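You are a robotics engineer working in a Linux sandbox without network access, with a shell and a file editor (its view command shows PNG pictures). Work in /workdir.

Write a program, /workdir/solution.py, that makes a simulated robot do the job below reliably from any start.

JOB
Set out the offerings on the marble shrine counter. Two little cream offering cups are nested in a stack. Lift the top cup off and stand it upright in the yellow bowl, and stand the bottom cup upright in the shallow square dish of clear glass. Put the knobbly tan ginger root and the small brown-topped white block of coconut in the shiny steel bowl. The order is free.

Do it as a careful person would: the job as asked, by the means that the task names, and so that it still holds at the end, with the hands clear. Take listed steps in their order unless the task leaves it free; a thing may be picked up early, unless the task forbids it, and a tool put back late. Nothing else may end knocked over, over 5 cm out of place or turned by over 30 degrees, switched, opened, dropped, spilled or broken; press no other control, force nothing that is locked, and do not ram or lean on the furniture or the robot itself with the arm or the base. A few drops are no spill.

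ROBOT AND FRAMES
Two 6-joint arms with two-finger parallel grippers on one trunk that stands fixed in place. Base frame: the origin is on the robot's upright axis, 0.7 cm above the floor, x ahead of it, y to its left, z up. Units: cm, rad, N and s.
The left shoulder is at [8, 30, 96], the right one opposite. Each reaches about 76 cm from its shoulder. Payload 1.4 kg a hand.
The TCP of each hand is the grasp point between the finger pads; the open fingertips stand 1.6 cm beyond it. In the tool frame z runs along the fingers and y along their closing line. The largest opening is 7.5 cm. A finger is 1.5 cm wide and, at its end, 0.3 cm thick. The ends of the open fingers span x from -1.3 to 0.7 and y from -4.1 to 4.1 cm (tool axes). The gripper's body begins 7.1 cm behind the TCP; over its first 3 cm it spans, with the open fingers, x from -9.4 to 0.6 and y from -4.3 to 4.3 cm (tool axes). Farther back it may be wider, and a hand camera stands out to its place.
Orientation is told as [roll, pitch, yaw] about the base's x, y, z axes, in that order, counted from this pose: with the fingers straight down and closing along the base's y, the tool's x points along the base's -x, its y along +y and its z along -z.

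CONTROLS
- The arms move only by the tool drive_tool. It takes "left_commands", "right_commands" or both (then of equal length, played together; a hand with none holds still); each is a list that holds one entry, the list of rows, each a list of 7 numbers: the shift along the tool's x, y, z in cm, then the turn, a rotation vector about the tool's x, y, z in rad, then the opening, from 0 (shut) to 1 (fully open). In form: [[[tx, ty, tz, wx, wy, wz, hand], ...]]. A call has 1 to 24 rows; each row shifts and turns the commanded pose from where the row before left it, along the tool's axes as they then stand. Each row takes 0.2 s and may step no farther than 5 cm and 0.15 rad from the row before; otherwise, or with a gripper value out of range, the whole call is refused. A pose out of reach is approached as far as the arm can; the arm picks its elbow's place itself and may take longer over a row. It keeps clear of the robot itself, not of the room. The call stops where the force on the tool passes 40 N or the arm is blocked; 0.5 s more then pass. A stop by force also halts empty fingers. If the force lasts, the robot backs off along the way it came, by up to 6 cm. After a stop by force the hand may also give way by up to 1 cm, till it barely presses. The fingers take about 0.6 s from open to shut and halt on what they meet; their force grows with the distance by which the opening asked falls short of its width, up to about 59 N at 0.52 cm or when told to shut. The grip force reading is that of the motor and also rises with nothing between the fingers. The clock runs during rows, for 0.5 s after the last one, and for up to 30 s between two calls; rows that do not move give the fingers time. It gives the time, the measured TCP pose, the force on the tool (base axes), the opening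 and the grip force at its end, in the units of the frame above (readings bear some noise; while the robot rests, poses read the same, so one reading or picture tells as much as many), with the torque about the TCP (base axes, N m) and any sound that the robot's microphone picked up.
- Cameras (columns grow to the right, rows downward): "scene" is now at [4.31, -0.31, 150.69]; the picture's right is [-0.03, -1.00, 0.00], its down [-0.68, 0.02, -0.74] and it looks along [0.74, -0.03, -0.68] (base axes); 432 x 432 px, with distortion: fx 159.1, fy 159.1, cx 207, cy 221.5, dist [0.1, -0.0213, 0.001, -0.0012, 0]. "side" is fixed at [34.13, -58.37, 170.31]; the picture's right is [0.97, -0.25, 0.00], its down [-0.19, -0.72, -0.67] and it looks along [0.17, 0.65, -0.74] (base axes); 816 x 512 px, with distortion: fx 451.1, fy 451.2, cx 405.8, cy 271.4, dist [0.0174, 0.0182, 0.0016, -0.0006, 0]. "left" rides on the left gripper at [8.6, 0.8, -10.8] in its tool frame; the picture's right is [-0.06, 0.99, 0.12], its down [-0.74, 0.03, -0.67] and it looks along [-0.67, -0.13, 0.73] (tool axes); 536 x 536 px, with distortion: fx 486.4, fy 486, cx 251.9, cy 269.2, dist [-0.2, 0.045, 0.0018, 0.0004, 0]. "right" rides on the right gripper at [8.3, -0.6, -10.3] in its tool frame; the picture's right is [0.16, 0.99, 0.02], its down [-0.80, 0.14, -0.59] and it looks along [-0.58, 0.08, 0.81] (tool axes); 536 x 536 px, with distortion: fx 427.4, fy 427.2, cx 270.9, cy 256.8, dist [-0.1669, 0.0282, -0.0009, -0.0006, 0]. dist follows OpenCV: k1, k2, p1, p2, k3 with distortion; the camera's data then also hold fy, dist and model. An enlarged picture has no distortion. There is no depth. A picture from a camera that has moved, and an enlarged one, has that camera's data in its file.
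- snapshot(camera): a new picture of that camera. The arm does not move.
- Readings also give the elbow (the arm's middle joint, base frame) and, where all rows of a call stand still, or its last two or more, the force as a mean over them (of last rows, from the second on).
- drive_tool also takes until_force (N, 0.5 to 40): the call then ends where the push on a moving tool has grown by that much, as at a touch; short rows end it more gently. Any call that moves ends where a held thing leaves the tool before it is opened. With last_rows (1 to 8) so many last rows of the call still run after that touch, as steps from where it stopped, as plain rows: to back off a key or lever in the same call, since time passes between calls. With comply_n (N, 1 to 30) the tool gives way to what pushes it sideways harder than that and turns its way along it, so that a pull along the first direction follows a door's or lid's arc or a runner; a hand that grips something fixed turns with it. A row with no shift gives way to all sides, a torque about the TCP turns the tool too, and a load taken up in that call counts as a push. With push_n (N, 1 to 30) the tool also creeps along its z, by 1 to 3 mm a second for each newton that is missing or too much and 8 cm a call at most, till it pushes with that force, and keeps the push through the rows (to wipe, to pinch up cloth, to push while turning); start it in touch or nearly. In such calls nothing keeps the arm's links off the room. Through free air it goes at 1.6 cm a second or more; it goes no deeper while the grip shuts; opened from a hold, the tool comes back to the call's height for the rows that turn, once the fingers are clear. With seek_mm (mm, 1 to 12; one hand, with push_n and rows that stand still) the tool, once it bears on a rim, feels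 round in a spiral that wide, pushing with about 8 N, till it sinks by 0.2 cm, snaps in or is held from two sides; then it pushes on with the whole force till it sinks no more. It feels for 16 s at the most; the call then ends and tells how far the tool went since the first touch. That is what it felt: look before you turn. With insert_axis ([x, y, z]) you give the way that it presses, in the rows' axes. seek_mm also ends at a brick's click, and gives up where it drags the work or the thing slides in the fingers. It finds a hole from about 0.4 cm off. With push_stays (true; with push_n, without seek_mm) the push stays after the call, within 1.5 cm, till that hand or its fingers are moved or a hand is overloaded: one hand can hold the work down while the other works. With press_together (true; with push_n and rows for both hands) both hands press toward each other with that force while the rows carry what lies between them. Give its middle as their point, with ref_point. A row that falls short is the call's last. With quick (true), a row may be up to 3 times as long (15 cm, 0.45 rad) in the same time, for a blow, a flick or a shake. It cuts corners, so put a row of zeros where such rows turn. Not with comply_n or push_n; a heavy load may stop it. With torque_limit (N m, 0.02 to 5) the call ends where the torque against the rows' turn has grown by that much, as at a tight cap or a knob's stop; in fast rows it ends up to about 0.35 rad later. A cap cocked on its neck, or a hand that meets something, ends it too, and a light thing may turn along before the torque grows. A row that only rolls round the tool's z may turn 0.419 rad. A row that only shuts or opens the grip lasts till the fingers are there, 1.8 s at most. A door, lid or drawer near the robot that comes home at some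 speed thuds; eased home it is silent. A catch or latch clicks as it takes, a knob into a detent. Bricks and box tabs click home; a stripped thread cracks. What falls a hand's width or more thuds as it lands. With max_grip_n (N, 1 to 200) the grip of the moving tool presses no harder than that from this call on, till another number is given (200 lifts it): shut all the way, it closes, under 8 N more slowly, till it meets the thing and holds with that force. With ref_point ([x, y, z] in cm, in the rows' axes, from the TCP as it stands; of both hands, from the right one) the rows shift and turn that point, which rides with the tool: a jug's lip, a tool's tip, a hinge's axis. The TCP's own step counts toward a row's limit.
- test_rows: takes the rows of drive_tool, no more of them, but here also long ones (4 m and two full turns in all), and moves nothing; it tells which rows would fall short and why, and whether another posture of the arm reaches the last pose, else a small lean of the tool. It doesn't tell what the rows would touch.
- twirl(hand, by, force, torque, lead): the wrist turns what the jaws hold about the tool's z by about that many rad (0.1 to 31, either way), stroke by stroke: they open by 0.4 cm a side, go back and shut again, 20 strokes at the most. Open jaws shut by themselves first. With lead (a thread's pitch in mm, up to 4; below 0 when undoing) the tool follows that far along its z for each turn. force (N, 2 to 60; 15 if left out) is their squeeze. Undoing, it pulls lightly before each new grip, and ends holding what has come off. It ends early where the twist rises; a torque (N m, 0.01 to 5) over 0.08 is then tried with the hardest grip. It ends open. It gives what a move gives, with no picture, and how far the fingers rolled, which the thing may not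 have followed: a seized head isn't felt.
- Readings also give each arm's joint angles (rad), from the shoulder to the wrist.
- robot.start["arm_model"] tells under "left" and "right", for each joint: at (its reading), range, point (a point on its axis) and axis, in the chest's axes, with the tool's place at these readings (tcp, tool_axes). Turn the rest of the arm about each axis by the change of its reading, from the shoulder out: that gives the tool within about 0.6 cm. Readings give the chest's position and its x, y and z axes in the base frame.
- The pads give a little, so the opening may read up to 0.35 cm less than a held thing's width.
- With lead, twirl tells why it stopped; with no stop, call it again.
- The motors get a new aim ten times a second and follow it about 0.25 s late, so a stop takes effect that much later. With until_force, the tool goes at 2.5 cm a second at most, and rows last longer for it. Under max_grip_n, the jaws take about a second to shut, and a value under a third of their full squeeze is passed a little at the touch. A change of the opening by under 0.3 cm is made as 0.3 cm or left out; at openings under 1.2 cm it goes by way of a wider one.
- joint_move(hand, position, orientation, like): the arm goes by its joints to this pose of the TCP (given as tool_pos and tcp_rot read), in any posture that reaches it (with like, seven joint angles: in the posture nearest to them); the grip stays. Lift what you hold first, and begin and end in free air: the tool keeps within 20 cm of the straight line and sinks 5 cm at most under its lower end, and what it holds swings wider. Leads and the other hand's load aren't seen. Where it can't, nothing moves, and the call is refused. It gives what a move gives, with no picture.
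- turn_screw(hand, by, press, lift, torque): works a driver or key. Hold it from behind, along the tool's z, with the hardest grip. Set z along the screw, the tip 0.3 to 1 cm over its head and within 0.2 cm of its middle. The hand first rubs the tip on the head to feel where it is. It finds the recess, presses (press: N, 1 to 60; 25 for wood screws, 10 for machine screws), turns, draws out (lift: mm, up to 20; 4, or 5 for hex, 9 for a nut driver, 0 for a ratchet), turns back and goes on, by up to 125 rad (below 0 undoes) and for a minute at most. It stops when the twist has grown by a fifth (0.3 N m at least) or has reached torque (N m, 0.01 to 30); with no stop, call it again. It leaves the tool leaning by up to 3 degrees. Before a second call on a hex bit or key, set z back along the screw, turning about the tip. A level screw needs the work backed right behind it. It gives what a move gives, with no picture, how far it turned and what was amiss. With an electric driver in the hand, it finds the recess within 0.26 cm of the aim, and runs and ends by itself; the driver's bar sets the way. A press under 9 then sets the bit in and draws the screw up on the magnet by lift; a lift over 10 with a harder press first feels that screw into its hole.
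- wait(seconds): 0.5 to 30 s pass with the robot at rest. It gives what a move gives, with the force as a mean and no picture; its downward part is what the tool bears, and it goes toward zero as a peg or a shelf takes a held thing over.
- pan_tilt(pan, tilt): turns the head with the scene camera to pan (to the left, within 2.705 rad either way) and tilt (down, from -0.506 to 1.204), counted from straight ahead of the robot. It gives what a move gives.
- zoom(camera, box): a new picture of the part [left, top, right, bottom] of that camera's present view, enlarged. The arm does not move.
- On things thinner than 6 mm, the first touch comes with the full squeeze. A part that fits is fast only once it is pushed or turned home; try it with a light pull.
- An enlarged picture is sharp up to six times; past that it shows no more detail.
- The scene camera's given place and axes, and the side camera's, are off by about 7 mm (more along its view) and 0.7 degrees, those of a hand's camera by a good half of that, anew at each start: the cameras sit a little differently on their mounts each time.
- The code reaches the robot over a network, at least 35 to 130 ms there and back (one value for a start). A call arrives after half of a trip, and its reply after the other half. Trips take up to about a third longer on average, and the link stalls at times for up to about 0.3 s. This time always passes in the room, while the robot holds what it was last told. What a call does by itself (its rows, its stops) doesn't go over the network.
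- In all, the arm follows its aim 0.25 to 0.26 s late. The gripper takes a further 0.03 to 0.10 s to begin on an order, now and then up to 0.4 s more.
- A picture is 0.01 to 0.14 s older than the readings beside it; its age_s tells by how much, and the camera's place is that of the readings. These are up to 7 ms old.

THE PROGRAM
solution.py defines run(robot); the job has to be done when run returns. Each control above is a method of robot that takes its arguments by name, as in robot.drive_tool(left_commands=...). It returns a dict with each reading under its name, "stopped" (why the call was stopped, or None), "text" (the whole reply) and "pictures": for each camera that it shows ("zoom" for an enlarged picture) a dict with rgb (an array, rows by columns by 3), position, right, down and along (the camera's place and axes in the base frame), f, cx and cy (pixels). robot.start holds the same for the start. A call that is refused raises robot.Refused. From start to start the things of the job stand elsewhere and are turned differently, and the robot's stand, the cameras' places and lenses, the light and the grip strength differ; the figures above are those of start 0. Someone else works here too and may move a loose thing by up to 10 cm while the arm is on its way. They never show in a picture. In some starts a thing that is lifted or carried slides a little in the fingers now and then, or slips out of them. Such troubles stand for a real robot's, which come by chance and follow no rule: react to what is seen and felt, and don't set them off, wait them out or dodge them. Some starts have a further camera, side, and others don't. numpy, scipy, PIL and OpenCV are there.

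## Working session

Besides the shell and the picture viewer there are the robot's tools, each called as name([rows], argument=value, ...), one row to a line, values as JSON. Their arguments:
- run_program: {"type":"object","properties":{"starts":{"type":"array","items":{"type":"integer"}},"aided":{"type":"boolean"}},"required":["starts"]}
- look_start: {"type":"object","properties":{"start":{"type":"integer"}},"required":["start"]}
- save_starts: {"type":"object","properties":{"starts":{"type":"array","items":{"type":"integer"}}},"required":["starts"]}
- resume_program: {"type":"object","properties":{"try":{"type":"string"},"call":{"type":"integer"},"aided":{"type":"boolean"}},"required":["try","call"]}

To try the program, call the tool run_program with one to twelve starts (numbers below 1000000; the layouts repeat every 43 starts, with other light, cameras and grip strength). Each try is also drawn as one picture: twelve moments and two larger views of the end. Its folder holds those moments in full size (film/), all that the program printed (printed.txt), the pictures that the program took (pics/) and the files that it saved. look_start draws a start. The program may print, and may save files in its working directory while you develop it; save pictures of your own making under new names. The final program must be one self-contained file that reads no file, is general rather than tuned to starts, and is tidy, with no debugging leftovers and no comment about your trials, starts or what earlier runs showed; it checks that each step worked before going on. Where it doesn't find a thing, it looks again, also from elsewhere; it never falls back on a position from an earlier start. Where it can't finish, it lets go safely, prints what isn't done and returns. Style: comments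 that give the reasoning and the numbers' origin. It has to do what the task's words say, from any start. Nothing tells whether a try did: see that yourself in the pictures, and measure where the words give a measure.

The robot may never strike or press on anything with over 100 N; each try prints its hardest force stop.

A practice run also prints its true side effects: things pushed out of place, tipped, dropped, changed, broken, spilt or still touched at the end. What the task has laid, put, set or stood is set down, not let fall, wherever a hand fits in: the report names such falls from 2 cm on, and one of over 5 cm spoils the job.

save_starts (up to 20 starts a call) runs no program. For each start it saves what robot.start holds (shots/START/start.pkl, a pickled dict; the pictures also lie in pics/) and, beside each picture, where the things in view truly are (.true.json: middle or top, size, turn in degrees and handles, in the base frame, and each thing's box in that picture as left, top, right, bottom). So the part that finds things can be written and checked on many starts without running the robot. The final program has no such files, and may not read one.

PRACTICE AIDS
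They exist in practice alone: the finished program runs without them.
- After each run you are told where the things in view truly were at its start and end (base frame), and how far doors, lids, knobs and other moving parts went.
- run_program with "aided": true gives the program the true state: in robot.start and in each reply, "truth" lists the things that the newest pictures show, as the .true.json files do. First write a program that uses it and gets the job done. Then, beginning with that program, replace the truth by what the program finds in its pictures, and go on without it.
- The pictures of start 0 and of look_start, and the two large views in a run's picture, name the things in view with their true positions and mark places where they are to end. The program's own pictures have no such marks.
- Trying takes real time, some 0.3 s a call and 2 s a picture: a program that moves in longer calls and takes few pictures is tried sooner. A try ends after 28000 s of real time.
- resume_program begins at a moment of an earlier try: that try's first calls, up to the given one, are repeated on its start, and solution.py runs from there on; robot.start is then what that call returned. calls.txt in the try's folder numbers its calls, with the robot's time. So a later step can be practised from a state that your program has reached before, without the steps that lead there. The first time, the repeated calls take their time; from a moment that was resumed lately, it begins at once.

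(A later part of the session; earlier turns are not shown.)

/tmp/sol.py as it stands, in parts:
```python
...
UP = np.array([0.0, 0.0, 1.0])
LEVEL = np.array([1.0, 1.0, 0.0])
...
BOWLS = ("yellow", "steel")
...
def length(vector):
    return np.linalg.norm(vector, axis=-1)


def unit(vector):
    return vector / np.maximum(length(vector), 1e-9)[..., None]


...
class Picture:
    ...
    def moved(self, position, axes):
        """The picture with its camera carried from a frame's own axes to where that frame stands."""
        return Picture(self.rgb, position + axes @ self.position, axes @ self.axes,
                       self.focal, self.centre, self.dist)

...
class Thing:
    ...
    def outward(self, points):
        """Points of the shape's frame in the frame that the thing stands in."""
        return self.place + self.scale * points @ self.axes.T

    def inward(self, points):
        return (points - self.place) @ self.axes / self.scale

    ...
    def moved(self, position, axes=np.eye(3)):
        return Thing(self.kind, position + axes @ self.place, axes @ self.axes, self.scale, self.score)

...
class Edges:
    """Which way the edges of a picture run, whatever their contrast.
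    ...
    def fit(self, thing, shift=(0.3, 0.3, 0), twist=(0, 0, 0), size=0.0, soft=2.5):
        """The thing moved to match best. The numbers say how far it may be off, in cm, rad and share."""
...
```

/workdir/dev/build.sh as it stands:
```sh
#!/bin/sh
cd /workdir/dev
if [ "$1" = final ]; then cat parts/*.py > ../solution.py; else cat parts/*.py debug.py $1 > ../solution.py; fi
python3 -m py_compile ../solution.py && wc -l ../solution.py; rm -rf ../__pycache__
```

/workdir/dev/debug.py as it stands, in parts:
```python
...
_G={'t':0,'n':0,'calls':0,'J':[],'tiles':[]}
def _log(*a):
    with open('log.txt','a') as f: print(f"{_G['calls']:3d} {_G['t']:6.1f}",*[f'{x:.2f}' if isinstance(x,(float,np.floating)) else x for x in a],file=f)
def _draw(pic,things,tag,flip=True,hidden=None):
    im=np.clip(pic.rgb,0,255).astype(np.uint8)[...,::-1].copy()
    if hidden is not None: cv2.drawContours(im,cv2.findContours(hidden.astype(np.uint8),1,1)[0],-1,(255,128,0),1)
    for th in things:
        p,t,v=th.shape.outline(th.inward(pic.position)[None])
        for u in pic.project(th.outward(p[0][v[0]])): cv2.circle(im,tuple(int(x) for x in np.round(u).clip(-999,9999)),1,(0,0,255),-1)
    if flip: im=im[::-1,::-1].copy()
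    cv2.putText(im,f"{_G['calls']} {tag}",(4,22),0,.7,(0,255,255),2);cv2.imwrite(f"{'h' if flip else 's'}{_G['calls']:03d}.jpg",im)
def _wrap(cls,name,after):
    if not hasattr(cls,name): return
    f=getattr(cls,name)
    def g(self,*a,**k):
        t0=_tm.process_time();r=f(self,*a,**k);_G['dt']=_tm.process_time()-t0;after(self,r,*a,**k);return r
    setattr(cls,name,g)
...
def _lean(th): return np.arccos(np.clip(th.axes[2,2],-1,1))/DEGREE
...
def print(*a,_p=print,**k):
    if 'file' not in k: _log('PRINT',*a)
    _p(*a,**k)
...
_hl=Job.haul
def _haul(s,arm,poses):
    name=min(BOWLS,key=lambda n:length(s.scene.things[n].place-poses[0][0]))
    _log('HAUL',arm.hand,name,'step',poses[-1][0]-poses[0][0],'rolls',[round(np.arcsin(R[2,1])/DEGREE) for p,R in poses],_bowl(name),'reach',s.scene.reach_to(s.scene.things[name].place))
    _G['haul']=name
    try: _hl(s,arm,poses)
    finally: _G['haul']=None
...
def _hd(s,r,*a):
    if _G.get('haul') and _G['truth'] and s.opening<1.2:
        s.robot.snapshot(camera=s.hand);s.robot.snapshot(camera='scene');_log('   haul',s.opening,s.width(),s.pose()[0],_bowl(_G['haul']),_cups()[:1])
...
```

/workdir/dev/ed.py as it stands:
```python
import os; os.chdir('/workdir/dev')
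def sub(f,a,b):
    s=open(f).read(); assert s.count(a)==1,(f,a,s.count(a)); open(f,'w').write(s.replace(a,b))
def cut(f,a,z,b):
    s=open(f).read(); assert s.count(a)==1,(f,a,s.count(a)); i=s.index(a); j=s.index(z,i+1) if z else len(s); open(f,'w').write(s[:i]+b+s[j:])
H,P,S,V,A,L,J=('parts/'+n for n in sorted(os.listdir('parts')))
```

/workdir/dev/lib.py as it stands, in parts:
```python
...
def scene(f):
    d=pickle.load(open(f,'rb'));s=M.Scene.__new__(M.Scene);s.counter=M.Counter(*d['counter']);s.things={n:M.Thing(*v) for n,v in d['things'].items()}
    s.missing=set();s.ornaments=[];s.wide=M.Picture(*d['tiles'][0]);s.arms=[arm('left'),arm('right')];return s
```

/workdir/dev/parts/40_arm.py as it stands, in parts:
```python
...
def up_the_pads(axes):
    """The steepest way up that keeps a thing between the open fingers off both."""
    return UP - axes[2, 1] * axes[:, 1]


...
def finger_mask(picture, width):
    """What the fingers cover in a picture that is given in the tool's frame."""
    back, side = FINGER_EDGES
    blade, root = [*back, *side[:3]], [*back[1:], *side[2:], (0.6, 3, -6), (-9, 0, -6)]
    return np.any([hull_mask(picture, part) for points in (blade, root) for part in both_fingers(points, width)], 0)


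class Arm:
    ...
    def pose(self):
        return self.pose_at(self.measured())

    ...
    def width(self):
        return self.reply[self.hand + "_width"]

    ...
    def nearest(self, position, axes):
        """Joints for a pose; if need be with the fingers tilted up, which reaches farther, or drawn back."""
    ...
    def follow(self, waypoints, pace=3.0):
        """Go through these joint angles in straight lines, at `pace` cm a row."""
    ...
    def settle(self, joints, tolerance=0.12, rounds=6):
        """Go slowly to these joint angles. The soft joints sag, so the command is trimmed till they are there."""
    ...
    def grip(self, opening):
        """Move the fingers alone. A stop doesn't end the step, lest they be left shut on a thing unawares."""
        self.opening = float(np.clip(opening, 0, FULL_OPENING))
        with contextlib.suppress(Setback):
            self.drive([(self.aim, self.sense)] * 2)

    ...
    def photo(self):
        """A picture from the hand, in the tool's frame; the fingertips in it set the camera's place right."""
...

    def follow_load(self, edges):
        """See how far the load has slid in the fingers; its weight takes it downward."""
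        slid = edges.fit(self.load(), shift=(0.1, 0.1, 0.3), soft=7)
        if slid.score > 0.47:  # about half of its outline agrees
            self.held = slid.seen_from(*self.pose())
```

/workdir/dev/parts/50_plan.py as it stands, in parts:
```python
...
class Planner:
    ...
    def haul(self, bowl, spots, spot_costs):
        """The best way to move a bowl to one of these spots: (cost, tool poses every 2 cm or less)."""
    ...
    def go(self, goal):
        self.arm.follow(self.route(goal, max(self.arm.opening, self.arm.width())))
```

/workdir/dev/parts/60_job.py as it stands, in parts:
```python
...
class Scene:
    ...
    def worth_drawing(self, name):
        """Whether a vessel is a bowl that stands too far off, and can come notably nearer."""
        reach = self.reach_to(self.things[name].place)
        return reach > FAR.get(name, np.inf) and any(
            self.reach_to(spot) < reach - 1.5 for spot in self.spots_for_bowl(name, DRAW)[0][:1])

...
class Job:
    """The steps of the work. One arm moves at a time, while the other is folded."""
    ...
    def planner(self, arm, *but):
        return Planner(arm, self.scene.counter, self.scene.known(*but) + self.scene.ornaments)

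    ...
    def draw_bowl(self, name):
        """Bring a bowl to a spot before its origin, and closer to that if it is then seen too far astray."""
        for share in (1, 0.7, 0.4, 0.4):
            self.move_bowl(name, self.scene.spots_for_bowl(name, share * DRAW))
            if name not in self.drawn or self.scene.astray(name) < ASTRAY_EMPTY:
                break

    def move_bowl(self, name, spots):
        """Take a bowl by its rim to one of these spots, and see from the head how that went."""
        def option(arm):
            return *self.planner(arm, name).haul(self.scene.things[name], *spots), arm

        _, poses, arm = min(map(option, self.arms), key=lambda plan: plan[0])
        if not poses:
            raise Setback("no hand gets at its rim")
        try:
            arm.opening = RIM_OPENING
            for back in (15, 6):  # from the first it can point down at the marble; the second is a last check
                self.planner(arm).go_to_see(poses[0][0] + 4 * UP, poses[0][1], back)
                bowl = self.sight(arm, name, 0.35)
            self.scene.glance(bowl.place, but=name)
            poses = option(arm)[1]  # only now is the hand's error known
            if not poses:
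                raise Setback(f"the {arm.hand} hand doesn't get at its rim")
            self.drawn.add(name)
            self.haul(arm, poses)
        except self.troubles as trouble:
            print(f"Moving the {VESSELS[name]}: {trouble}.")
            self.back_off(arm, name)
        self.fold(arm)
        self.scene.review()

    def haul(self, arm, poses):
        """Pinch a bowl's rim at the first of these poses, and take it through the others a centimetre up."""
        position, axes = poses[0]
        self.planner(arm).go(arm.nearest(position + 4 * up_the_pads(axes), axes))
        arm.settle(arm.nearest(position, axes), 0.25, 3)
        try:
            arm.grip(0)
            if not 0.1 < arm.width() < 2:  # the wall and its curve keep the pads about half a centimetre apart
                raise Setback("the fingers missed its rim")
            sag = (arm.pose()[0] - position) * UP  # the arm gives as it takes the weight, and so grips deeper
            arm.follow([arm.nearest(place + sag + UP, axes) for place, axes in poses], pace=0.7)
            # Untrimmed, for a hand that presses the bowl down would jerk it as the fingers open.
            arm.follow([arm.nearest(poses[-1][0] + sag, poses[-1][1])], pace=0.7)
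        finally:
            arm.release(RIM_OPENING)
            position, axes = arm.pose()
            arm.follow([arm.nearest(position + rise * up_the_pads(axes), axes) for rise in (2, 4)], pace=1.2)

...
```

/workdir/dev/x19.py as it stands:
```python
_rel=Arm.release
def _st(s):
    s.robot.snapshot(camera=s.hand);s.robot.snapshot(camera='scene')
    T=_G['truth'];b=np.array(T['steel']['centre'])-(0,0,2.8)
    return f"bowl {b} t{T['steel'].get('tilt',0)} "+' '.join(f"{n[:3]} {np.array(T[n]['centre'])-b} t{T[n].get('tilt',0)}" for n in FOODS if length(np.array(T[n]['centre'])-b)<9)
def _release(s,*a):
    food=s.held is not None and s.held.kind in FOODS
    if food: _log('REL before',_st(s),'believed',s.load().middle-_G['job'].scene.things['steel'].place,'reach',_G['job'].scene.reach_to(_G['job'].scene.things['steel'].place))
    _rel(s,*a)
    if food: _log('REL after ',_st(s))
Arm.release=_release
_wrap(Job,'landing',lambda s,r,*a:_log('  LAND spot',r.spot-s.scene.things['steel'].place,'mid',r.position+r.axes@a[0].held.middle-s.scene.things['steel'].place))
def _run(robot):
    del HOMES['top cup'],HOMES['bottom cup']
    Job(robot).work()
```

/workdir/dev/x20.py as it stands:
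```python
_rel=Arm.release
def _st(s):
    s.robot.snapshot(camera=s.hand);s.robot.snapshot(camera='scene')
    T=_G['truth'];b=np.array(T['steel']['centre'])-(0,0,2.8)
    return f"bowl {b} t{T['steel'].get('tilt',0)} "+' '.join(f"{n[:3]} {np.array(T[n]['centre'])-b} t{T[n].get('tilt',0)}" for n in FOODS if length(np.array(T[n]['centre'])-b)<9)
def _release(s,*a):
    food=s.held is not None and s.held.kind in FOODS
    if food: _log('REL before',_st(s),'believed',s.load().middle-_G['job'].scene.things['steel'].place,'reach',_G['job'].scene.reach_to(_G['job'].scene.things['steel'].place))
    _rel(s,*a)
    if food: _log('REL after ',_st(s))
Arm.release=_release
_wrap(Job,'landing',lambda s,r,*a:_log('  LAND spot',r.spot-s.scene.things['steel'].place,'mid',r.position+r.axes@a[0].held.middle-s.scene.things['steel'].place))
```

```bash
cd /workdir/dev; cp -r parts old/parts_run106; cat > /tmp/e.py <<'E'
from ed import *
sub(J,"            self.haul(arm, poses)\n","            self.haul(arm, bowl, poses)\n")
sub(J,'''    def haul(self, arm, poses):
        """Pinch a bowl's rim at the first of these poses, and take it through the others a centimetre up."""
        position, axes = poses[0]
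        self.planner(arm).go(arm.nearest(position + 4 * up_the_pads(axes), axes))
        arm.settle(arm.nearest(position, axes), 0.25, 3)
        try:
            arm.grip(0)
''','''    def haul(self, arm, bowl, poses):
        """Pinch a bowl's rim at the first of these poses, and take it through the others a centimetre up."""
        position, axes = poses[0]
        self.planner(arm).go(arm.nearest(position + 4 * up_the_pads(axes), axes))
        for _ in range(2):  # the hand's error changes as the wrist rolls, and a shallow pinch spins the bowl
            arm.settle(arm.nearest(arm.spot_on(bowl, position), axes), 0.25, 3)
        try:
            for opening in (2.5, 1.2, 0):  # by degrees, so that the first pad to touch doesn't flick it
                arm.grip(opening)
''')
sub(J,'''            sag = (arm.pose()[0] - position) * UP  # the arm gives as it takes the weight, and so grips deeper
            arm.follow([arm.nearest(place + sag + UP, axes) for place, axes in poses], pace=0.7)
            # Untrimmed, for a hand that presses the bowl down would jerk it as the fingers open.
            arm.follow([arm.nearest(poses[-1][0] + sag, poses[-1][1])], pace=0.7)
''','''            # The arm gives as it takes the weight, and so grips deeper.
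            offset = aim * LEVEL + arm.pose()[0] * UP - position
            arm.follow([arm.nearest(place + offset + UP, axes) for place, axes in poses], pace=0.7)
            # Untrimmed, for a hand that presses the bowl down would jerk it as the fingers open.
            arm.follow([arm.nearest(poses[-1][0] + offset, poses[-1][1])], pace=0.7)
''')
sub(J,'''            arm.settle(arm.nearest(arm.spot_on(bowl, position), axes), 0.25, 3)
''','''            aim = arm.sight_point(bowl, position)
            arm.settle(arm.nearest(aim, axes), 0.25, 3)
''')
sub(A,'''    def follow_load(self, edges):
''','''    def sight_point(self, thing, point):
        """Where the hand sees a point of a near thing, which takes no marble; unchanged if the match is poor."""
        picture = self.photo()
        edges = Edges(picture.moved(*self.pose()), finger_mask(picture, self.width()))
        seen = edges.fit(thing, shift=(0.5, 0.5, 0.5), twist=(0.03, 0.03, 0), soft=9)
        return seen.outward(thing.inward(point)) if seen.score > 0.4 else point

    def follow_load(self, edges):
''')
for f in ('x19.py','x20.py'):
    s=open(f).read().replace('def _haul(s,arm,poses)','def _haul(s,arm,bowl,poses)').replace('_hl(s,arm,poses)','_hl(s,arm,bowl,poses)');open(f,'w').write(s)
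E
PYTHONPATH=. python3 /tmp/e.py
sed -n 1,13p x20.py > x21.py; cat >> x21.py <<'E'
def _sp(s,r,th,p):
    E,f,_=_G['fit'];q,R=s.pose();d=f.outward(th.inward(p))-p
    _log('   SIGHT',f.score,d,'tool',d@R,'at',q-p,f'lean {_lean(f):.0f}');_draw(E.picture,[f,th],f'sight {f.score:.2f}')
_wrap(Arm,'sight_point',_sp)
def _run(robot):
    job=Job(robot)
    for name in BOWLS:
        if job.scene.worth_drawing(name): job.draw_bowl(name)
E
sh build.sh x21.py
```

```text
2083 ../solution.py
```

run_program(starts=[343,300,66,63,339], aided=true)

```text
start 343: the program crashed; ended at 44 s after 14 calls; force stops 0; side effects: none; picture: runs/115_start343/film.png
truly, at the start (base frame, cm): offering cup middle [57.0, 7.0, 98.0], turned -176.0 degrees; yellow dish middle [75.4, 1.0, 98.1], turned -87.0 degrees; offering cup middle [57.0, 7.0, 96.9], turned -176.0 degrees; glass ashtray middle [58.1, -22.0, 96.3], turned -134.0 degrees; fresh ginger root middle [61.1, 41.8, 96.2], turned 95.0 degrees; weighing bowl middle [59.7, 25.9, 97.8], turned 121.0 degrees; dried coconut piece middle [52.3, 40.4, 95.9], turned -170.0 degrees; pagoda ornament middle [72.9, -14.8, 110.1], turned -129.0 degrees; pagoda ornament middle [78.0, -45.3, 113.9], turned 174.0 degrees; pagoda ornament middle [71.5, 41.9, 107.2], turned 173.0 degrees; incense bowl middle [57.2, 64.6, 99.6], turned -178.0 degrees
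truly, at the end (base frame, cm): offering cup middle [57.0, 7.0, 98.0], turned -176.0 degrees; yellow dish middle [75.4, 1.0, 98.1], turned -87.0 degrees; offering cup middle [57.0, 7.0, 96.9], turned -176.0 degrees; glass ashtray middle [58.1, -22.0, 96.3], turned -134.0 degrees; fresh ginger root middle [61.1, 41.8, 96.2], turned 95.0 degrees; weighing bowl middle [59.7, 25.9, 97.8], turned 121.0 degrees; dried coconut piece middle [52.3, 40.4, 95.9], turned -170.0 degrees; pagoda ornament middle [72.9, -14.8, 110.1], turned -129.0 degrees; pagoda ornament middle [71.5, 41.9, 107.2], turned 173.0 degrees
Traceback (most recent call last):
  File "solution.py", line 2044, in run
    try: _run(_Spy(robot))
         ~~~~^^^^^^^^^^^^^
  File "solution.py", line 2083, in _run
    if job.scene.worth_drawing(name): job.draw_bowl(name)
                                      ~~~~~~~~~~~~~^^^^^^
  File "solution.py", line 1802, in draw_bowl
    self.move_bowl(name, self.scene.spots_for_bowl(name, share * DRAW))
    ~~~~~~~~~~~~~~^^^^^^^^^^^^^^^^^^^^^^^^^^^^^^^^^^^^^^^^^^^^^^^^^^^^^
  File "solution.py", line 1824, in move_bowl
    self.haul(arm, bowl, poses)
    ~~~~~~~~~^^^^^^^^^^^^^^^^^^
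TypeError: _haul() takes 3 positional arguments but 4 were given

start 300: the program crashed; ended at 38 s after 14 calls; force stops 0; side effects: none; picture: runs/115_start300/film.png
truly, at the start (base frame, cm): offering cup middle [57.0, 7.0, 98.0], turned -176.0 degrees; yellow dish middle [75.4, 1.0, 98.1], turned -87.0 degrees; offering cup middle [57.0, 7.0, 96.9], turned -176.0 degrees; glass ashtray middle [58.1, -22.0, 96.3], turned -134.0 degrees; fresh ginger root middle [61.1, 41.8, 96.2], turned 95.0 degrees; weighing bowl middle [59.7, 25.9, 97.8], turned 121.0 degrees; dried coconut piece middle [52.3, 40.4, 95.9], turned -170.0 degrees; pagoda ornament middle [72.9, -14.8, 110.1], turned -129.0 degrees; pagoda ornament middle [78.0, -45.3, 113.9], turned 174.0 degrees; pagoda ornament middle [71.5, 41.9, 107.2], turned 173.0 degrees; incense bowl middle [57.2, 64.6, 99.6], turned -178.0 degrees
truly, at the end (base frame, cm): offering cup middle [57.0, 7.0, 98.0], turned -176.0 degrees; yellow dish middle [75.4, 1.0, 98.1], turned -87.0 degrees; offering cup middle [57.0, 7.0, 96.9], turned -176.0 degrees; glass ashtray middle [58.1, -22.0, 96.3], turned -134.0 degrees; fresh ginger root middle [61.1, 41.8, 96.2], turned 95.0 degrees; weighing bowl middle [59.7, 25.9, 97.8], turned 121.0 degrees; dried coconut piece middle [52.3, 40.4, 95.9], turned -170.0 degrees; pagoda ornament middle [72.9, -14.8, 110.1], turned -129.0 degrees; pagoda ornament middle [71.5, 41.9, 107.2], turned 173.0 degrees
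Traceback (most recent call last):
  File "solution.py", line 2044, in run
    try: _run(_Spy(robot))
         ~~~~^^^^^^^^^^^^^
  File "solution.py", line 2083, in _run
    if job.scene.worth_drawing(name): job.draw_bowl(name)
                                      ~~~~~~~~~~~~~^^^^^^
  File "solution.py", line 1802, in draw_bowl
    self.move_bowl(name, self.scene.spots_for_bowl(name, share * DRAW))
    ~~~~~~~~~~~~~~^^^^^^^^^^^^^^^^^^^^^^^^^^^^^^^^^^^^^^^^^^^^^^^^^^^^^
  File "solution.py", line 1824, in move_bowl
    self.haul(arm, bowl, poses)
    ~~~~~~~~~^^^^^^^^^^^^^^^^^^
TypeError: _haul() takes 3 positional arguments but 4 were given

start 66: the program ran to its end; ended at 48 s after 21 calls; force stops 0; side effects: none; picture: runs/115_start66/film.png
truly, at the start (base frame, cm): offering cup middle [60.3, -0.5, 98.7], turned -177.0 degrees; yellow dish middle [73.5, -3.8, 98.8], turned 17.0 degrees; offering cup middle [60.3, -0.5, 97.5], turned -177.0 degrees; glass ashtray middle [64.1, -26.9, 97.0], turned 60.0 degrees; fresh ginger root middle [61.5, 37.1, 96.8], turned -91.0 degrees; weighing bowl middle [71.3, 12.4, 98.5], turned -103.0 degrees; dried coconut piece middle [63.6, 24.8, 96.5], turned -162.0 degrees; incense bowl middle [62.3, 55.8, 100.3], turned -162.0 degrees; pagoda ornament middle [77.5, 40.8, 107.2], turned 145.0 degrees; pagoda ornament middle [79.4, -19.2, 111.7], turned 176.0 degrees
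truly, at the end (base frame, cm): offering cup middle [60.3, -0.5, 98.7], turned -177.0 degrees; yellow dish middle [69.9, -11.0, 98.8], turned 16.0 degrees; offering cup middle [60.3, -0.5, 97.5], turned -177.0 degrees; glass ashtray middle [64.1, -26.9, 97.0], turned 60.0 degrees; fresh ginger root middle [61.5, 37.1, 96.8], turned -91.0 degrees; weighing bowl middle [71.3, 12.4, 98.5], turned -103.0 degrees; dried coconut piece middle [63.6, 24.8, 96.5], turned -162.0 degrees
Moving the yellow bowl: the yellow bowl is no longer where it was.

start 63: the program ran to its end; ended at 49 s after 21 calls; force stops 0; side effects: none; picture: runs/115_start63/film.png
truly, at the start (base frame, cm): offering cup middle [60.1, 2.0, 98.9], turned -174.0 degrees; yellow dish middle [73.0, -3.4, 99.0], turned 106.0 degrees; offering cup middle [60.1, 2.0, 97.7], turned -174.0 degrees; glass ashtray middle [60.2, -28.7, 97.2], turned 72.0 degrees; fresh ginger root middle [62.4, 37.5, 97.0], turned 153.0 degrees; weighing bowl middle [56.9, 16.4, 98.7], turned -112.0 degrees; dried coconut piece middle [53.7, 38.6, 96.7], turned 8.0 degrees; incense bowl middle [58.0, 59.2, 100.4], turned 148.0 degrees; pagoda ornament middle [79.3, -15.5, 110.9], turned -179.0 degrees
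truly, at the end (base frame, cm): offering cup middle [60.1, 2.0, 98.9], turned -174.0 degrees; yellow dish middle [69.9, -7.9, 99.0], turned 106.0 degrees; offering cup middle [60.1, 2.0, 97.7], turned -174.0 degrees; glass ashtray middle [60.2, -28.7, 97.2], turned 72.0 degrees; fresh ginger root middle [62.4, 37.5, 97.0], turned 153.0 degrees; weighing bowl middle [56.9, 16.4, 98.7], turned -112.0 degrees; dried coconut piece middle [53.7, 38.6, 96.7], turned 8.0 degrees
Moving the yellow bowl: the yellow bowl is no longer where it was.

start 339: the program crashed; ended at 41 s after 14 calls; force stops 0; side effects: none; picture: runs/115_start339/film.png
truly, at the start (base frame, cm): offering cup middle [55.9, -12.1, 97.3], turned 177.0 degrees; yellow dish middle [54.5, -28.4, 97.3], turned 63.0 degrees; offering cup middle [55.9, -12.1, 96.1], turned 177.0 degrees; glass ashtray middle [54.0, -45.7, 95.7], turned -76.0 degrees; fresh ginger root middle [62.4, 12.8, 95.4], turned 36.0 degrees; weighing bowl middle [69.8, -5.1, 97.1], turned 146.0 degrees; dried coconut piece middle [56.9, 25.9, 95.1], turned -49.0 degrees; incense bowl middle [63.4, 44.9, 98.8], turned 144.0 degrees; pagoda ornament middle [70.7, 22.8, 105.7], turned -175.0 degrees; pagoda ornament middle [71.3, -33.1, 110.4], turned 125.0 degrees
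truly, at the end (base frame, cm): offering cup middle [55.9, -12.1, 97.3], turned 177.0 degrees; yellow dish middle [54.5, -28.4, 97.3], turned 63.0 degrees; offering cup middle [55.9, -12.1, 96.1], turned 177.0 degrees; glass ashtray middle [54.0, -45.7, 95.7], turned -76.0 degrees; fresh ginger root middle [62.4, 12.8, 95.4], turned 36.0 degrees; weighing bowl middle [69.8, -5.1, 97.1], turned 146.0 degrees; dried coconut piece middle [56.9, 25.9, 95.1], turned -49.0 degrees; pagoda ornament middle [70.7, 22.8, 105.7], turned -175.0 degrees; pagoda ornament middle [71.3, -33.1, 110.4], turned 125.0 degrees
Traceback (most recent call last):
  File "solution.py", line 2044, in run
    try: _run(_Spy(robot))
         ~~~~^^^^^^^^^^^^^
  File "solution.py", line 2083, in _run
    if job.scene.worth_drawing(name): job.draw_bowl(name)
                                      ~~~~~~~~~~~~~^^^^^^
  File "solution.py", line 1802, in draw_bowl
    self.move_bowl(name, self.scene.spots_for_bowl(name, share * DRAW))
    ~~~~~~~~~~~~~~^^^^^^^^^^^^^^^^^^^^^^^^^^^^^^^^^^^^^^^^^^^^^^^^^^^^^
  File "solution.py", line 1824, in move_bowl
    self.haul(arm, bowl, poses)
    ~~~~~~~~~^^^^^^^^^^^^^^^^^^
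TypeError: _haul() takes 3 positional arguments but 4 were given
```

```bash
cd /workdir; for d in runs/115_*; do echo $d; grep -E "HAUL|SIGHT|   haul|PRINT|settle" $d/log.txt | cut -c1-130; done
```

```text
runs/115_start300
runs/115_start339
runs/115_start343
runs/115_start63
 13   41.9 PRINT Moving the yellow bowl: the yellow bowl is no longer where it was.
runs/115_start66
 13   40.0 PRINT Moving the yellow bowl: the yellow bowl is no longer where it was.
```

```bash
cd /workdir/dev; sed -i 's/def _haul(s,arm,poses)/def _haul(s,arm,bowl,poses)/; s/_hl(s,arm,poses)/_hl(s,arm,bowl,poses)/' debug.py; grep -c "bowl,poses" debug.py
cat > x21.py <<'E'
def _sp(s,r,th,p):
    E,f,_=_G['fit'];q,R=s.pose();d=f.outward(th.inward(p))-p
    _log('   SIGHT',f.score,d,'tool',d@R,'at',q-p,f'lean {_lean(f):.0f}');_draw(E.picture,[f],f'sight {f.score:.2f}')
_wrap(Arm,'sight_point',_sp)
def _run(robot):
    job=Job(robot)
    for name in BOWLS*2:
        if job.scene.worth_drawing(name):
            try: job.draw_bowl(name)
            except Setback as e: print(e)
E
sh build.sh x21.py
```

```text
2
2073 ../solution.py
```

run_program(starts=[343,300,324,339], aided=true)

```text
start 343: the program ran to its end; ended at 81 s after 53 calls; force stops 0; side effects: none; picture: runs/116_start343/film.png
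truly, at the start (base frame, cm): offering cup middle [57.0, 7.0, 98.0], turned -176.0 degrees; yellow dish middle [75.4, 1.0, 98.1], turned -87.0 degrees; offering cup middle [57.0, 7.0, 96.9], turned -176.0 degrees; glass ashtray middle [58.1, -22.0, 96.3], turned -134.0 degrees; fresh ginger root middle [61.1, 41.8, 96.2], turned 95.0 degrees; weighing bowl middle [59.7, 25.9, 97.8], turned 121.0 degrees; dried coconut piece middle [52.3, 40.4, 95.9], turned -170.0 degrees; pagoda ornament middle [72.9, -14.8, 110.1], turned -129.0 degrees; pagoda ornament middle [78.0, -45.3, 113.9], turned 174.0 degrees; pagoda ornament middle [71.5, 41.9, 107.2], turned 173.0 degrees; incense bowl middle [57.2, 64.6, 99.6], turned -178.0 degrees
truly, at the end (base frame, cm): offering cup middle [57.0, 7.0, 98.0], turned -176.0 degrees; yellow dish middle [72.0, 1.4, 98.1], turned -86.0 degrees; offering cup middle [57.0, 7.0, 96.9], turned -176.0 degrees; glass ashtray middle [58.1, -22.0, 96.3], turned -134.0 degrees; fresh ginger root middle [61.1, 41.8, 96.2], turned 95.0 degrees; weighing bowl middle [59.7, 25.9, 97.8], turned 121.0 degrees; dried coconut piece middle [52.3, 40.4, 95.9], turned -170.0 degrees

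start 300: the program ran to its end; ended at 77 s after 56 calls; force stops 0; side effects: none; picture: runs/116_start300/film.png
truly, at the start (base frame, cm): offering cup middle [57.0, 7.0, 98.0], turned -176.0 degrees; yellow dish middle [75.4, 1.0, 98.1], turned -87.0 degrees; offering cup middle [57.0, 7.0, 96.9], turned -176.0 degrees; glass ashtray middle [58.1, -22.0, 96.3], turned -134.0 degrees; fresh ginger root middle [61.1, 41.8, 96.2], turned 95.0 degrees; weighing bowl middle [59.7, 25.9, 97.8], turned 121.0 degrees; dried coconut piece middle [52.3, 40.4, 95.9], turned -170.0 degrees; pagoda ornament middle [72.9, -14.8, 110.1], turned -129.0 degrees; pagoda ornament middle [78.0, -45.3, 113.9], turned 174.0 degrees; pagoda ornament middle [71.5, 41.9, 107.2], turned 173.0 degrees; incense bowl middle [57.2, 64.6, 99.6], turned -178.0 degrees
truly, at the end (base frame, cm): offering cup middle [57.0, 7.0, 98.0], turned -176.0 degrees; yellow dish middle [71.6, 1.0, 98.1], turned -92.0 degrees; offering cup middle [57.0, 7.0, 96.9], turned -176.0 degrees; glass ashtray middle [58.1, -22.0, 96.3], turned -134.0 degrees; fresh ginger root middle [61.1, 41.8, 96.2], turned 95.0 degrees; weighing bowl middle [59.7, 25.9, 97.8], turned 121.0 degrees; dried coconut piece middle [52.3, 40.4, 95.9], turned -170.0 degrees

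start 324: the program ran to its end; ended at 122 s after 102 calls; force stops 0; side effects: none; picture: runs/116_start324/film.png
truly, at the start (base frame, cm): offering cup middle [60.3, -0.5, 98.7], turned -177.0 degrees; yellow dish middle [73.5, -3.8, 98.8], turned 17.0 degrees; offering cup middle [60.3, -0.5, 97.5], turned -177.0 degrees; glass ashtray middle [64.1, -26.9, 97.0], turned 60.0 degrees; fresh ginger root middle [61.5, 37.1, 96.8], turned -91.0 degrees; weighing bowl middle [71.3, 12.4, 98.5], turned -103.0 degrees; dried coconut piece middle [63.6, 24.8, 96.5], turned -162.0 degrees; incense bowl middle [62.3, 55.8, 100.3], turned -162.0 degrees; pagoda ornament middle [77.5, 40.8, 107.2], turned 145.0 degrees; pagoda ornament middle [79.4, -19.2, 111.7], turned 176.0 degrees
truly, at the end (base frame, cm): offering cup middle [60.3, -0.5, 98.7], turned -177.0 degrees; yellow dish middle [70.7, -5.0, 98.8], turned 24.0 degrees; offering cup middle [60.3, -0.5, 97.5], turned -177.0 degrees; glass ashtray middle [64.1, -26.9, 97.0], turned 60.0 degrees; fresh ginger root middle [61.5, 37.1, 96.8], turned -91.0 degrees; weighing bowl middle [67.5, 13.9, 98.5], turned -97.0 degrees; dried coconut piece middle [63.6, 24.8, 96.5], turned -162.0 degrees

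start 339: the program ran to its end; ended at 86 s after 58 calls; force stops 0; side effects: none; picture: runs/116_start339/film.png
truly, at the start (base frame, cm): offering cup middle [55.9, -12.1, 97.3], turned 177.0 degrees; yellow dish middle [54.5, -28.4, 97.3], turned 63.0 degrees; offering cup middle [55.9, -12.1, 96.1], turned 177.0 degrees; glass ashtray middle [54.0, -45.7, 95.7], turned -76.0 degrees; fresh ginger root middle [62.4, 12.8, 95.4], turned 36.0 degrees; weighing bowl middle [69.8, -5.1, 97.1], turned 146.0 degrees; dried coconut piece middle [56.9, 25.9, 95.1], turned -49.0 degrees; incense bowl middle [63.4, 44.9, 98.8], turned 144.0 degrees; pagoda ornament middle [70.7, 22.8, 105.7], turned -175.0 degrees; pagoda ornament middle [71.3, -33.1, 110.4], turned 125.0 degrees
truly, at the end (base frame, cm): offering cup middle [55.9, -12.1, 97.3], turned 177.0 degrees; yellow dish middle [54.5, -28.4, 97.3], turned 63.0 degrees; offering cup middle [55.9, -12.1, 96.1], turned 177.0 degrees; glass ashtray middle [54.0, -45.7, 95.7], turned -76.0 degrees; fresh ginger root middle [62.4, 12.8, 95.4], turned 36.0 degrees; weighing bowl middle [65.7, -5.5, 97.1], turned 159.0 degrees; dried coconut piece middle [56.9, 25.9, 95.1], turned -49.0 degrees
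```

```bash
cd /workdir; for d in runs/116_*; do echo $d; grep -E "HAUL|SIGHT|   haul|PRINT|settle" $d/log.txt | cut -c1-130; done
```

```text
runs/116_start300
 14   38.7 HAUL left yellow step [-3.52  0.97 -0.05] rolls [41, 35, 35] ([75.4, 1.0, 98.1], -87, 0) reach 76.25
 16   42.1    SIGHT 0.68 [0.73 0.21 0.11] tool [0.28 0.62 0.36] at [-1.69 -0.96  2.9 ] lean 2
 18   44.7   settle [ 0.03 -0.04 -0.04] trim [  0  16 -16   0  -6   3] F [-7.2, 3.4, 0.5]
 19   44.7    SIGHT 0.81 [-0.3  -0.06  0.36] tool [-0.39  0.02 -0.27] at [0.76 0.17 0.07] lean 1
 21   46.8   settle [-0.02 -0.24 -0.19] trim [ -4   4 -35  18   1   2] F [-0.6, -0.2, -2.1]
 26   51.7    haul 0.00 0.21 [ 70.61  -1.22 100.05] ([76.2, 1.1, 99.7], -90, 19) [(57.0, 7.0, 98.0, 0)]
 29   54.9    haul 0.00 0.21 [ 67.23  -0.29 100.42] ([71.9, 1.2, 99.9], -92, 13) [(57.0, 7.0, 98.0, 0)]
 32   56.1    haul 0.00 0.21 [67.21 -0.24 99.49] ([71.8, 1.2, 99.0], -92, 13) [(57.0, 7.0, 98.0, 0)]
 35   57.3    haul 0.01 0.21 [67.19 -0.26 99.52] ([71.8, 1.2, 99.0], -92, 13) [(57.0, 7.0, 98.0, 0)]
 39   61.2    haul 0.66 0.65 [ 67.2   -0.32 101.21] ([71.6, 1.0, 98.1], -92, 0) [(57.0, 7.0, 98.0, 0)]
 42   62.4    haul 1.16 1.17 [ 67.2   -0.38 101.33] ([71.6, 1.0, 98.1], -92, 0) [(57.0, 7.0, 98.0, 0)]
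runs/116_start324
 14   44.0 HAUL right yellow step [-2.98 -1.7  -0.08] rolls [35, 29, 23] ([73.5, -3.8, 98.8], 17, 0) reach 73.15
 16   47.0    SIGHT 0.37 [0.37 0.3  0.09] tool [-0.01  0.36  0.33] at [-0.67 -2.03  3.78] lean 3
 18   49.4   settle [-0.04  0.01  0.09] trim [ 1 10 -5  2 -6  2] F [-1.8, -0.8, 1.4]
 19   49.4    SIGHT 0.82 [-0.01  0.38 -0.04] tool [0.26 0.28 0.03] at [-0.04  0.01  0.09] lean 0
 20   50.4   settle [-0.09  0.02 -0.16] trim [ 1 10 -5  2 -6  2] F [-8.7, -4.1, -0.9]
 25   55.2    haul 0.00 0.34 [ 72.1   -8.02 100.59] ([73.3, -3.3, 99.5], 23, 14) [(60.3, -0.5, 98.7, 0)]
 28   58.5    haul 0.00 0.34 [ 69.51  -9.59 101.09] ([70.7, -5.1, 99.0], 24, 4) [(60.3, -0.5, 98.7, 0)]
 31   59.5    haul 0.00 0.34 [ 69.56  -9.54 101.07] ([70.7, -5.0, 99.0], 24, 4) [(60.3, -0.5, 98.7, 0)]
 34   60.6    haul 0.14 0.34 [ 69.56  -9.54 101.06] ([70.7, -5.0, 99.0], 24, 4) [(60.3, -0.5, 98.7, 0)]
 37   62.2    haul 0.46 0.45 [ 69.49  -9.58 100.99] ([70.6, -5.1, 99.1], 25, 5) [(60.3, -0.5, 98.7, 0)]
 40   63.2    haul 0.79 0.70 [ 69.47  -9.59 100.89] ([70.6, -5.1, 99.1], 24, 5) [(60.3, -0.5, 98.7, 0)]
 61   89.1 HAUL left steel step [-3.25  0.83  0.  ] rolls [9, 9, 9] ([71.3, 12.4, 98.5], -103, 0) reach 67.44
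 63   92.5    SIGHT 0.73 [-0.12  0.1   0.11] tool [-0.01  0.04 -0.19] at [-0.55 -0.58  4.01] lean 0
 66   95.6   settle [ 0.01 -0.04  0.12] trim [  5  -6 -17   7 -10   3] F [-10.4, 3.5, -3.6]
 67   95.6    SIGHT 0.41 [-0.41  0.75  0.1 ] tool [ 0.34  0.41 -0.67] at [-0.11  0.07  0.23] lean 2
 68   96.8   settle [ 0.05 -0.06 -0.05] trim [  5  -6 -17   7 -10   3] F [-3.0, 0.8, -1.6]
 73  100.9    haul 0.00 0.64 [ 67.38   8.6  101.05] ([70.7, 12.8, 98.6], -95, 2) [(60.3, -0.5, 98.7, 0)]
 76  103.4    haul 0.00 0.62 [ 63.9    9.56 101.79] ([67.2, 13.8, 99.1], -95, 3) [(60.3, -0.5, 98.7, 0)]
 79  104.5    haul 0.00 0.62 [ 64.02   9.58 101.27] ([67.3, 13.8, 98.7], -95, 3) [(60.3, -0.5, 98.7, 0)]
 82  105.6    haul 0.42 0.62 [ 64.01   9.52 101.32] ([67.3, 13.8, 98.7], -95, 3) [(60.3, -0.5, 98.7, 0)]
 85  107.4    haul 0.74 1.01 [ 64.06   9.51 101.45] ([67.5, 13.9, 98.5], -97, 0) [(60.3, -0.5, 98.7, 0)]
 88  109.0    haul 1.07 1.09 [ 64.07   9.53 101.45] ([67.5, 13.9, 98.5], -97, 0) [(60.3, -0.5, 98.7, 0)]
runs/116_start339
 14   43.2 HAUL right steel step [-3.23 -0.85 -0.02] rolls [15, 9, 9] ([69.8, -5.1, 97.1], 146, 0) reach 69.57
 16   48.3    SIGHT 0.52 [ 0.07 -0.11  0.01] tool [-0.08 -0.07  0.08] at [-0.4  -1.08  3.66] lean 1
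 19   52.0   settle [ 0.12  0.   -0.08] trim [ 2  8 -8 -1 -3  2] F [7.5, 3.2, 0.2]
 20   52.0    SIGHT 0.59 [-0.85  0.38 -0.2 ] tool [ 0.65  0.   -0.7 ] at [ 0.19 -0.11 -0.07] lean 1
 22   54.3   settle [0.08 0.04 0.05] trim [  1 -12   0  -1  -4   7] F [6.1, 2.0, 0.4]
 27   59.1    haul 0.00 0.25 [ 65.84 -10.05 100.27] ([68.9, -4.5, 97.3], 159, 4) [(55.9, -12.1, 97.3, 0)]
 30   62.3    haul 0.00 0.25 [ 62.47 -11.03 101.  ] ([65.4, -5.7, 97.3], 159, 4) [(55.9, -12.1, 97.3, 0)]
 33   63.7    haul 0.00 0.25 [ 62.61 -10.91 100.79] ([65.6, -5.6, 97.2], 159, 3) [(55.9, -12.1, 97.3, 0)]
 36   65.0    haul 0.05 0.25 [ 62.61 -10.92 100.78] ([65.6, -5.5, 97.2], 159, 3) [(55.9, -12.1, 97.3, 0)]
 39   66.8    haul 0.37 0.31 [ 62.68 -10.99 100.76] ([65.7, -5.5, 97.1], 159, 0) [(55.9, -12.1, 97.3, 0)]
 42   68.2    haul 0.70 0.65 [ 62.68 -10.95 100.76] ([65.7, -5.5, 97.1], 159, 0) [(55.9, -12.1, 97.3, 0)]
runs/116_start343
 14   45.2 HAUL left yellow step [-3.05  1.24 -0.1 ] rolls [41, 35, 29] ([75.4, 1.0, 98.1], -87, 0) reach 75.92
 16   48.9    SIGHT 0.81 [ 0.62  0.72 -0.26] tool [0.83 0.53 0.09] at [-1.7  -1.11  1.51] lean 1
 17   50.5   settle [-0.03  0.13  0.11] trim [0 0 0 0 0 0] F [-2.7, 0.4, -0.7]
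 18   50.5    SIGHT 0.72 [0.22 0.31 0.08] tool [ 0.21  0.32 -0.05] at [ 0.59  0.86 -0.15] lean 1
 19   51.7   settle [0.15 0.25 0.14] trim [0 0 0 0 0 0] F [-3.0, 1.3, -1.7]
 24   56.9    haul 0.00 0.55 [ 71.34  -1.31 101.33] ([76.2, 1.5, 99.9], -85, 20) [(57.0, 7.0, 98.0, 0)]
 27   60.5    haul 0.00 0.55 [ 68.57  -0.04 100.77] ([72.1, 1.5, 98.8], -86, 9) [(57.0, 7.0, 98.0, 0)]
 30   61.8    haul 0.00 0.55 [ 68.48   0.01 100.44] ([72.0, 1.6, 98.6], -86, 9) [(57.0, 7.0, 98.0, 0)]
 33   63.0    haul 0.35 0.58 [ 68.52   0.02 100.43] ([72.0, 1.5, 98.6], -86, 9) [(57.0, 7.0, 98.0, 0)]
 36   64.7    haul 0.67 0.58 [ 68.5   -0.07 100.36] ([71.9, 1.5, 98.6], -85, 9) [(57.0, 7.0, 98.0, 0)]
 39   66.3    haul 1.00 0.96 [ 68.52  -0.03 100.4 ] ([71.9, 1.4, 98.5], -86, 6) [(57.0, 7.0, 98.0, 0)]
```

```bash
cd /workdir/runs; python3 -c "
from PIL import Image
fs=['116_start343/h016.jpg','116_start343/h018.jpg','116_start300/h016.jpg','116_start300/h019.jpg','116_start324/h063.jpg','116_start324/h067.jpg','116_start339/h016.jpg','116_start339/h020.jpg']
m=Image.new('RGB',(1440,720))
for k,n in enumerate(fs): m.paste(Image.open(n).resize((360,360)),(360*(k%4),360*(k//4)))
m.save('/tmp/m.png')"
```

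```text
(no output)
```

View /tmp/m.png

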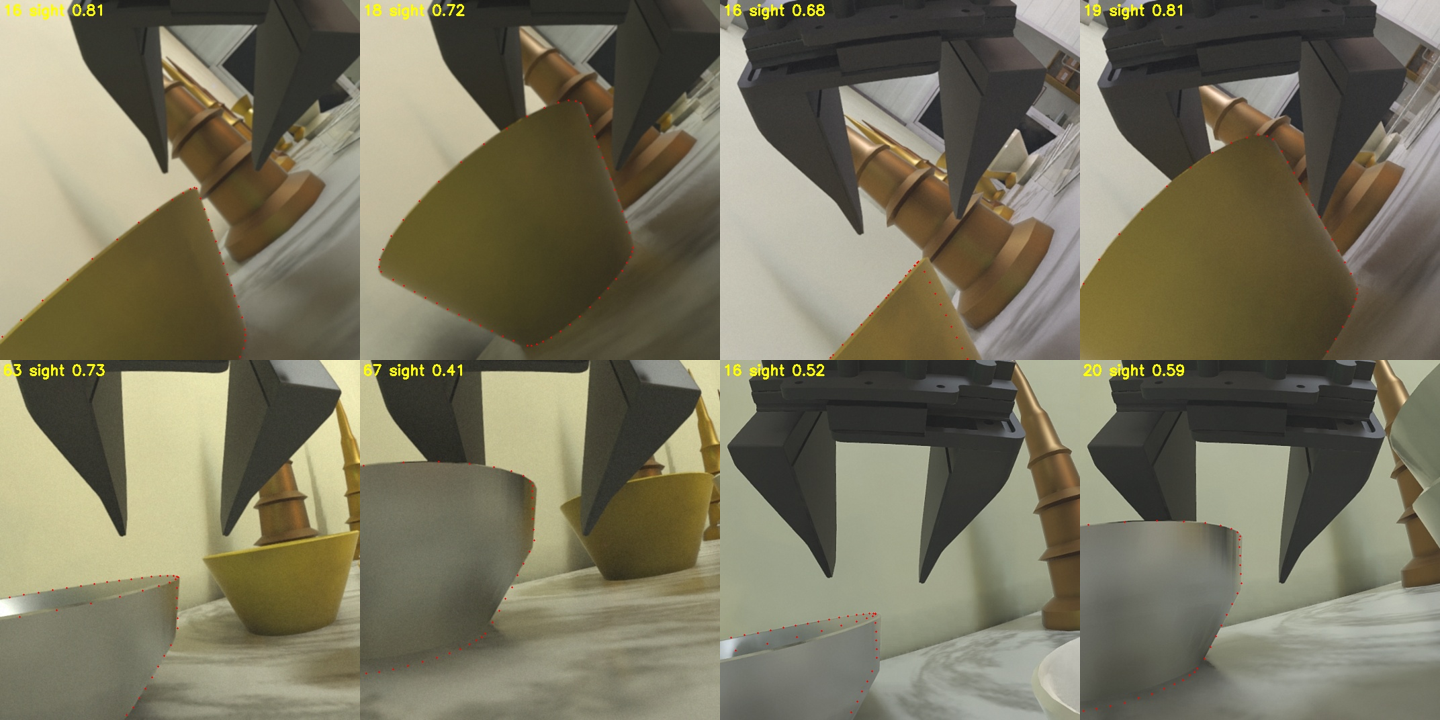

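```bash
cd /workdir/dev; cat > /tmp/e.py <<'E'
from ed import *
sub(J,'''        for _ in range(2):  # the hand's error changes as the wrist rolls, and a shallow pinch spins the bowl
            aim = arm.sight_point(bowl, position)
            arm.settle(arm.nearest(aim, axes), 0.25, 3)
''','''        arm.settle(arm.nearest(position, axes), 0.25, 2)
        # The hand's error changes as the wrist rolls, and from too shallow a pinch the bowl would spin away.
        aim = arm.sight_point(bowl, position)
        arm.settle(arm.nearest(aim, axes), 0.25, 3)
''')
cut(A,'    def sight_point(self, thing, point):','    def follow_load','''    def sight_point(self, thing, point):
        """Where the hand sees a point of a thing that fills its view; unchanged if the outline matches poorly.

        A part of an outline tells the point's direction but hardly its distance, so that is kept.
        """
        picture = self.photo()
        edges = Edges(picture.moved(*self.pose()), finger_mask(picture, self.width()))
        seen, eye = edges.fit(thing, shift=(0.5, 0.5, 0.5), twist=(0.03, 0.03, 0), soft=9), edges.picture.position
        if seen.score < 0.4:
            return point
        return eye + length(point - eye) * unit(seen.outward(thing.inward(point)) - eye)

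''')
E
PYTHONPATH=. python3 /tmp/e.py; sed -i 's/d=f.outward(th.inward(p))-p/d=r-p/' x21.py; sed -i 's/and s.opening<1.2:/and s.opening==0:/' debug.py; sh build.sh x21.py
```

```text
2079 ../solution.py
```

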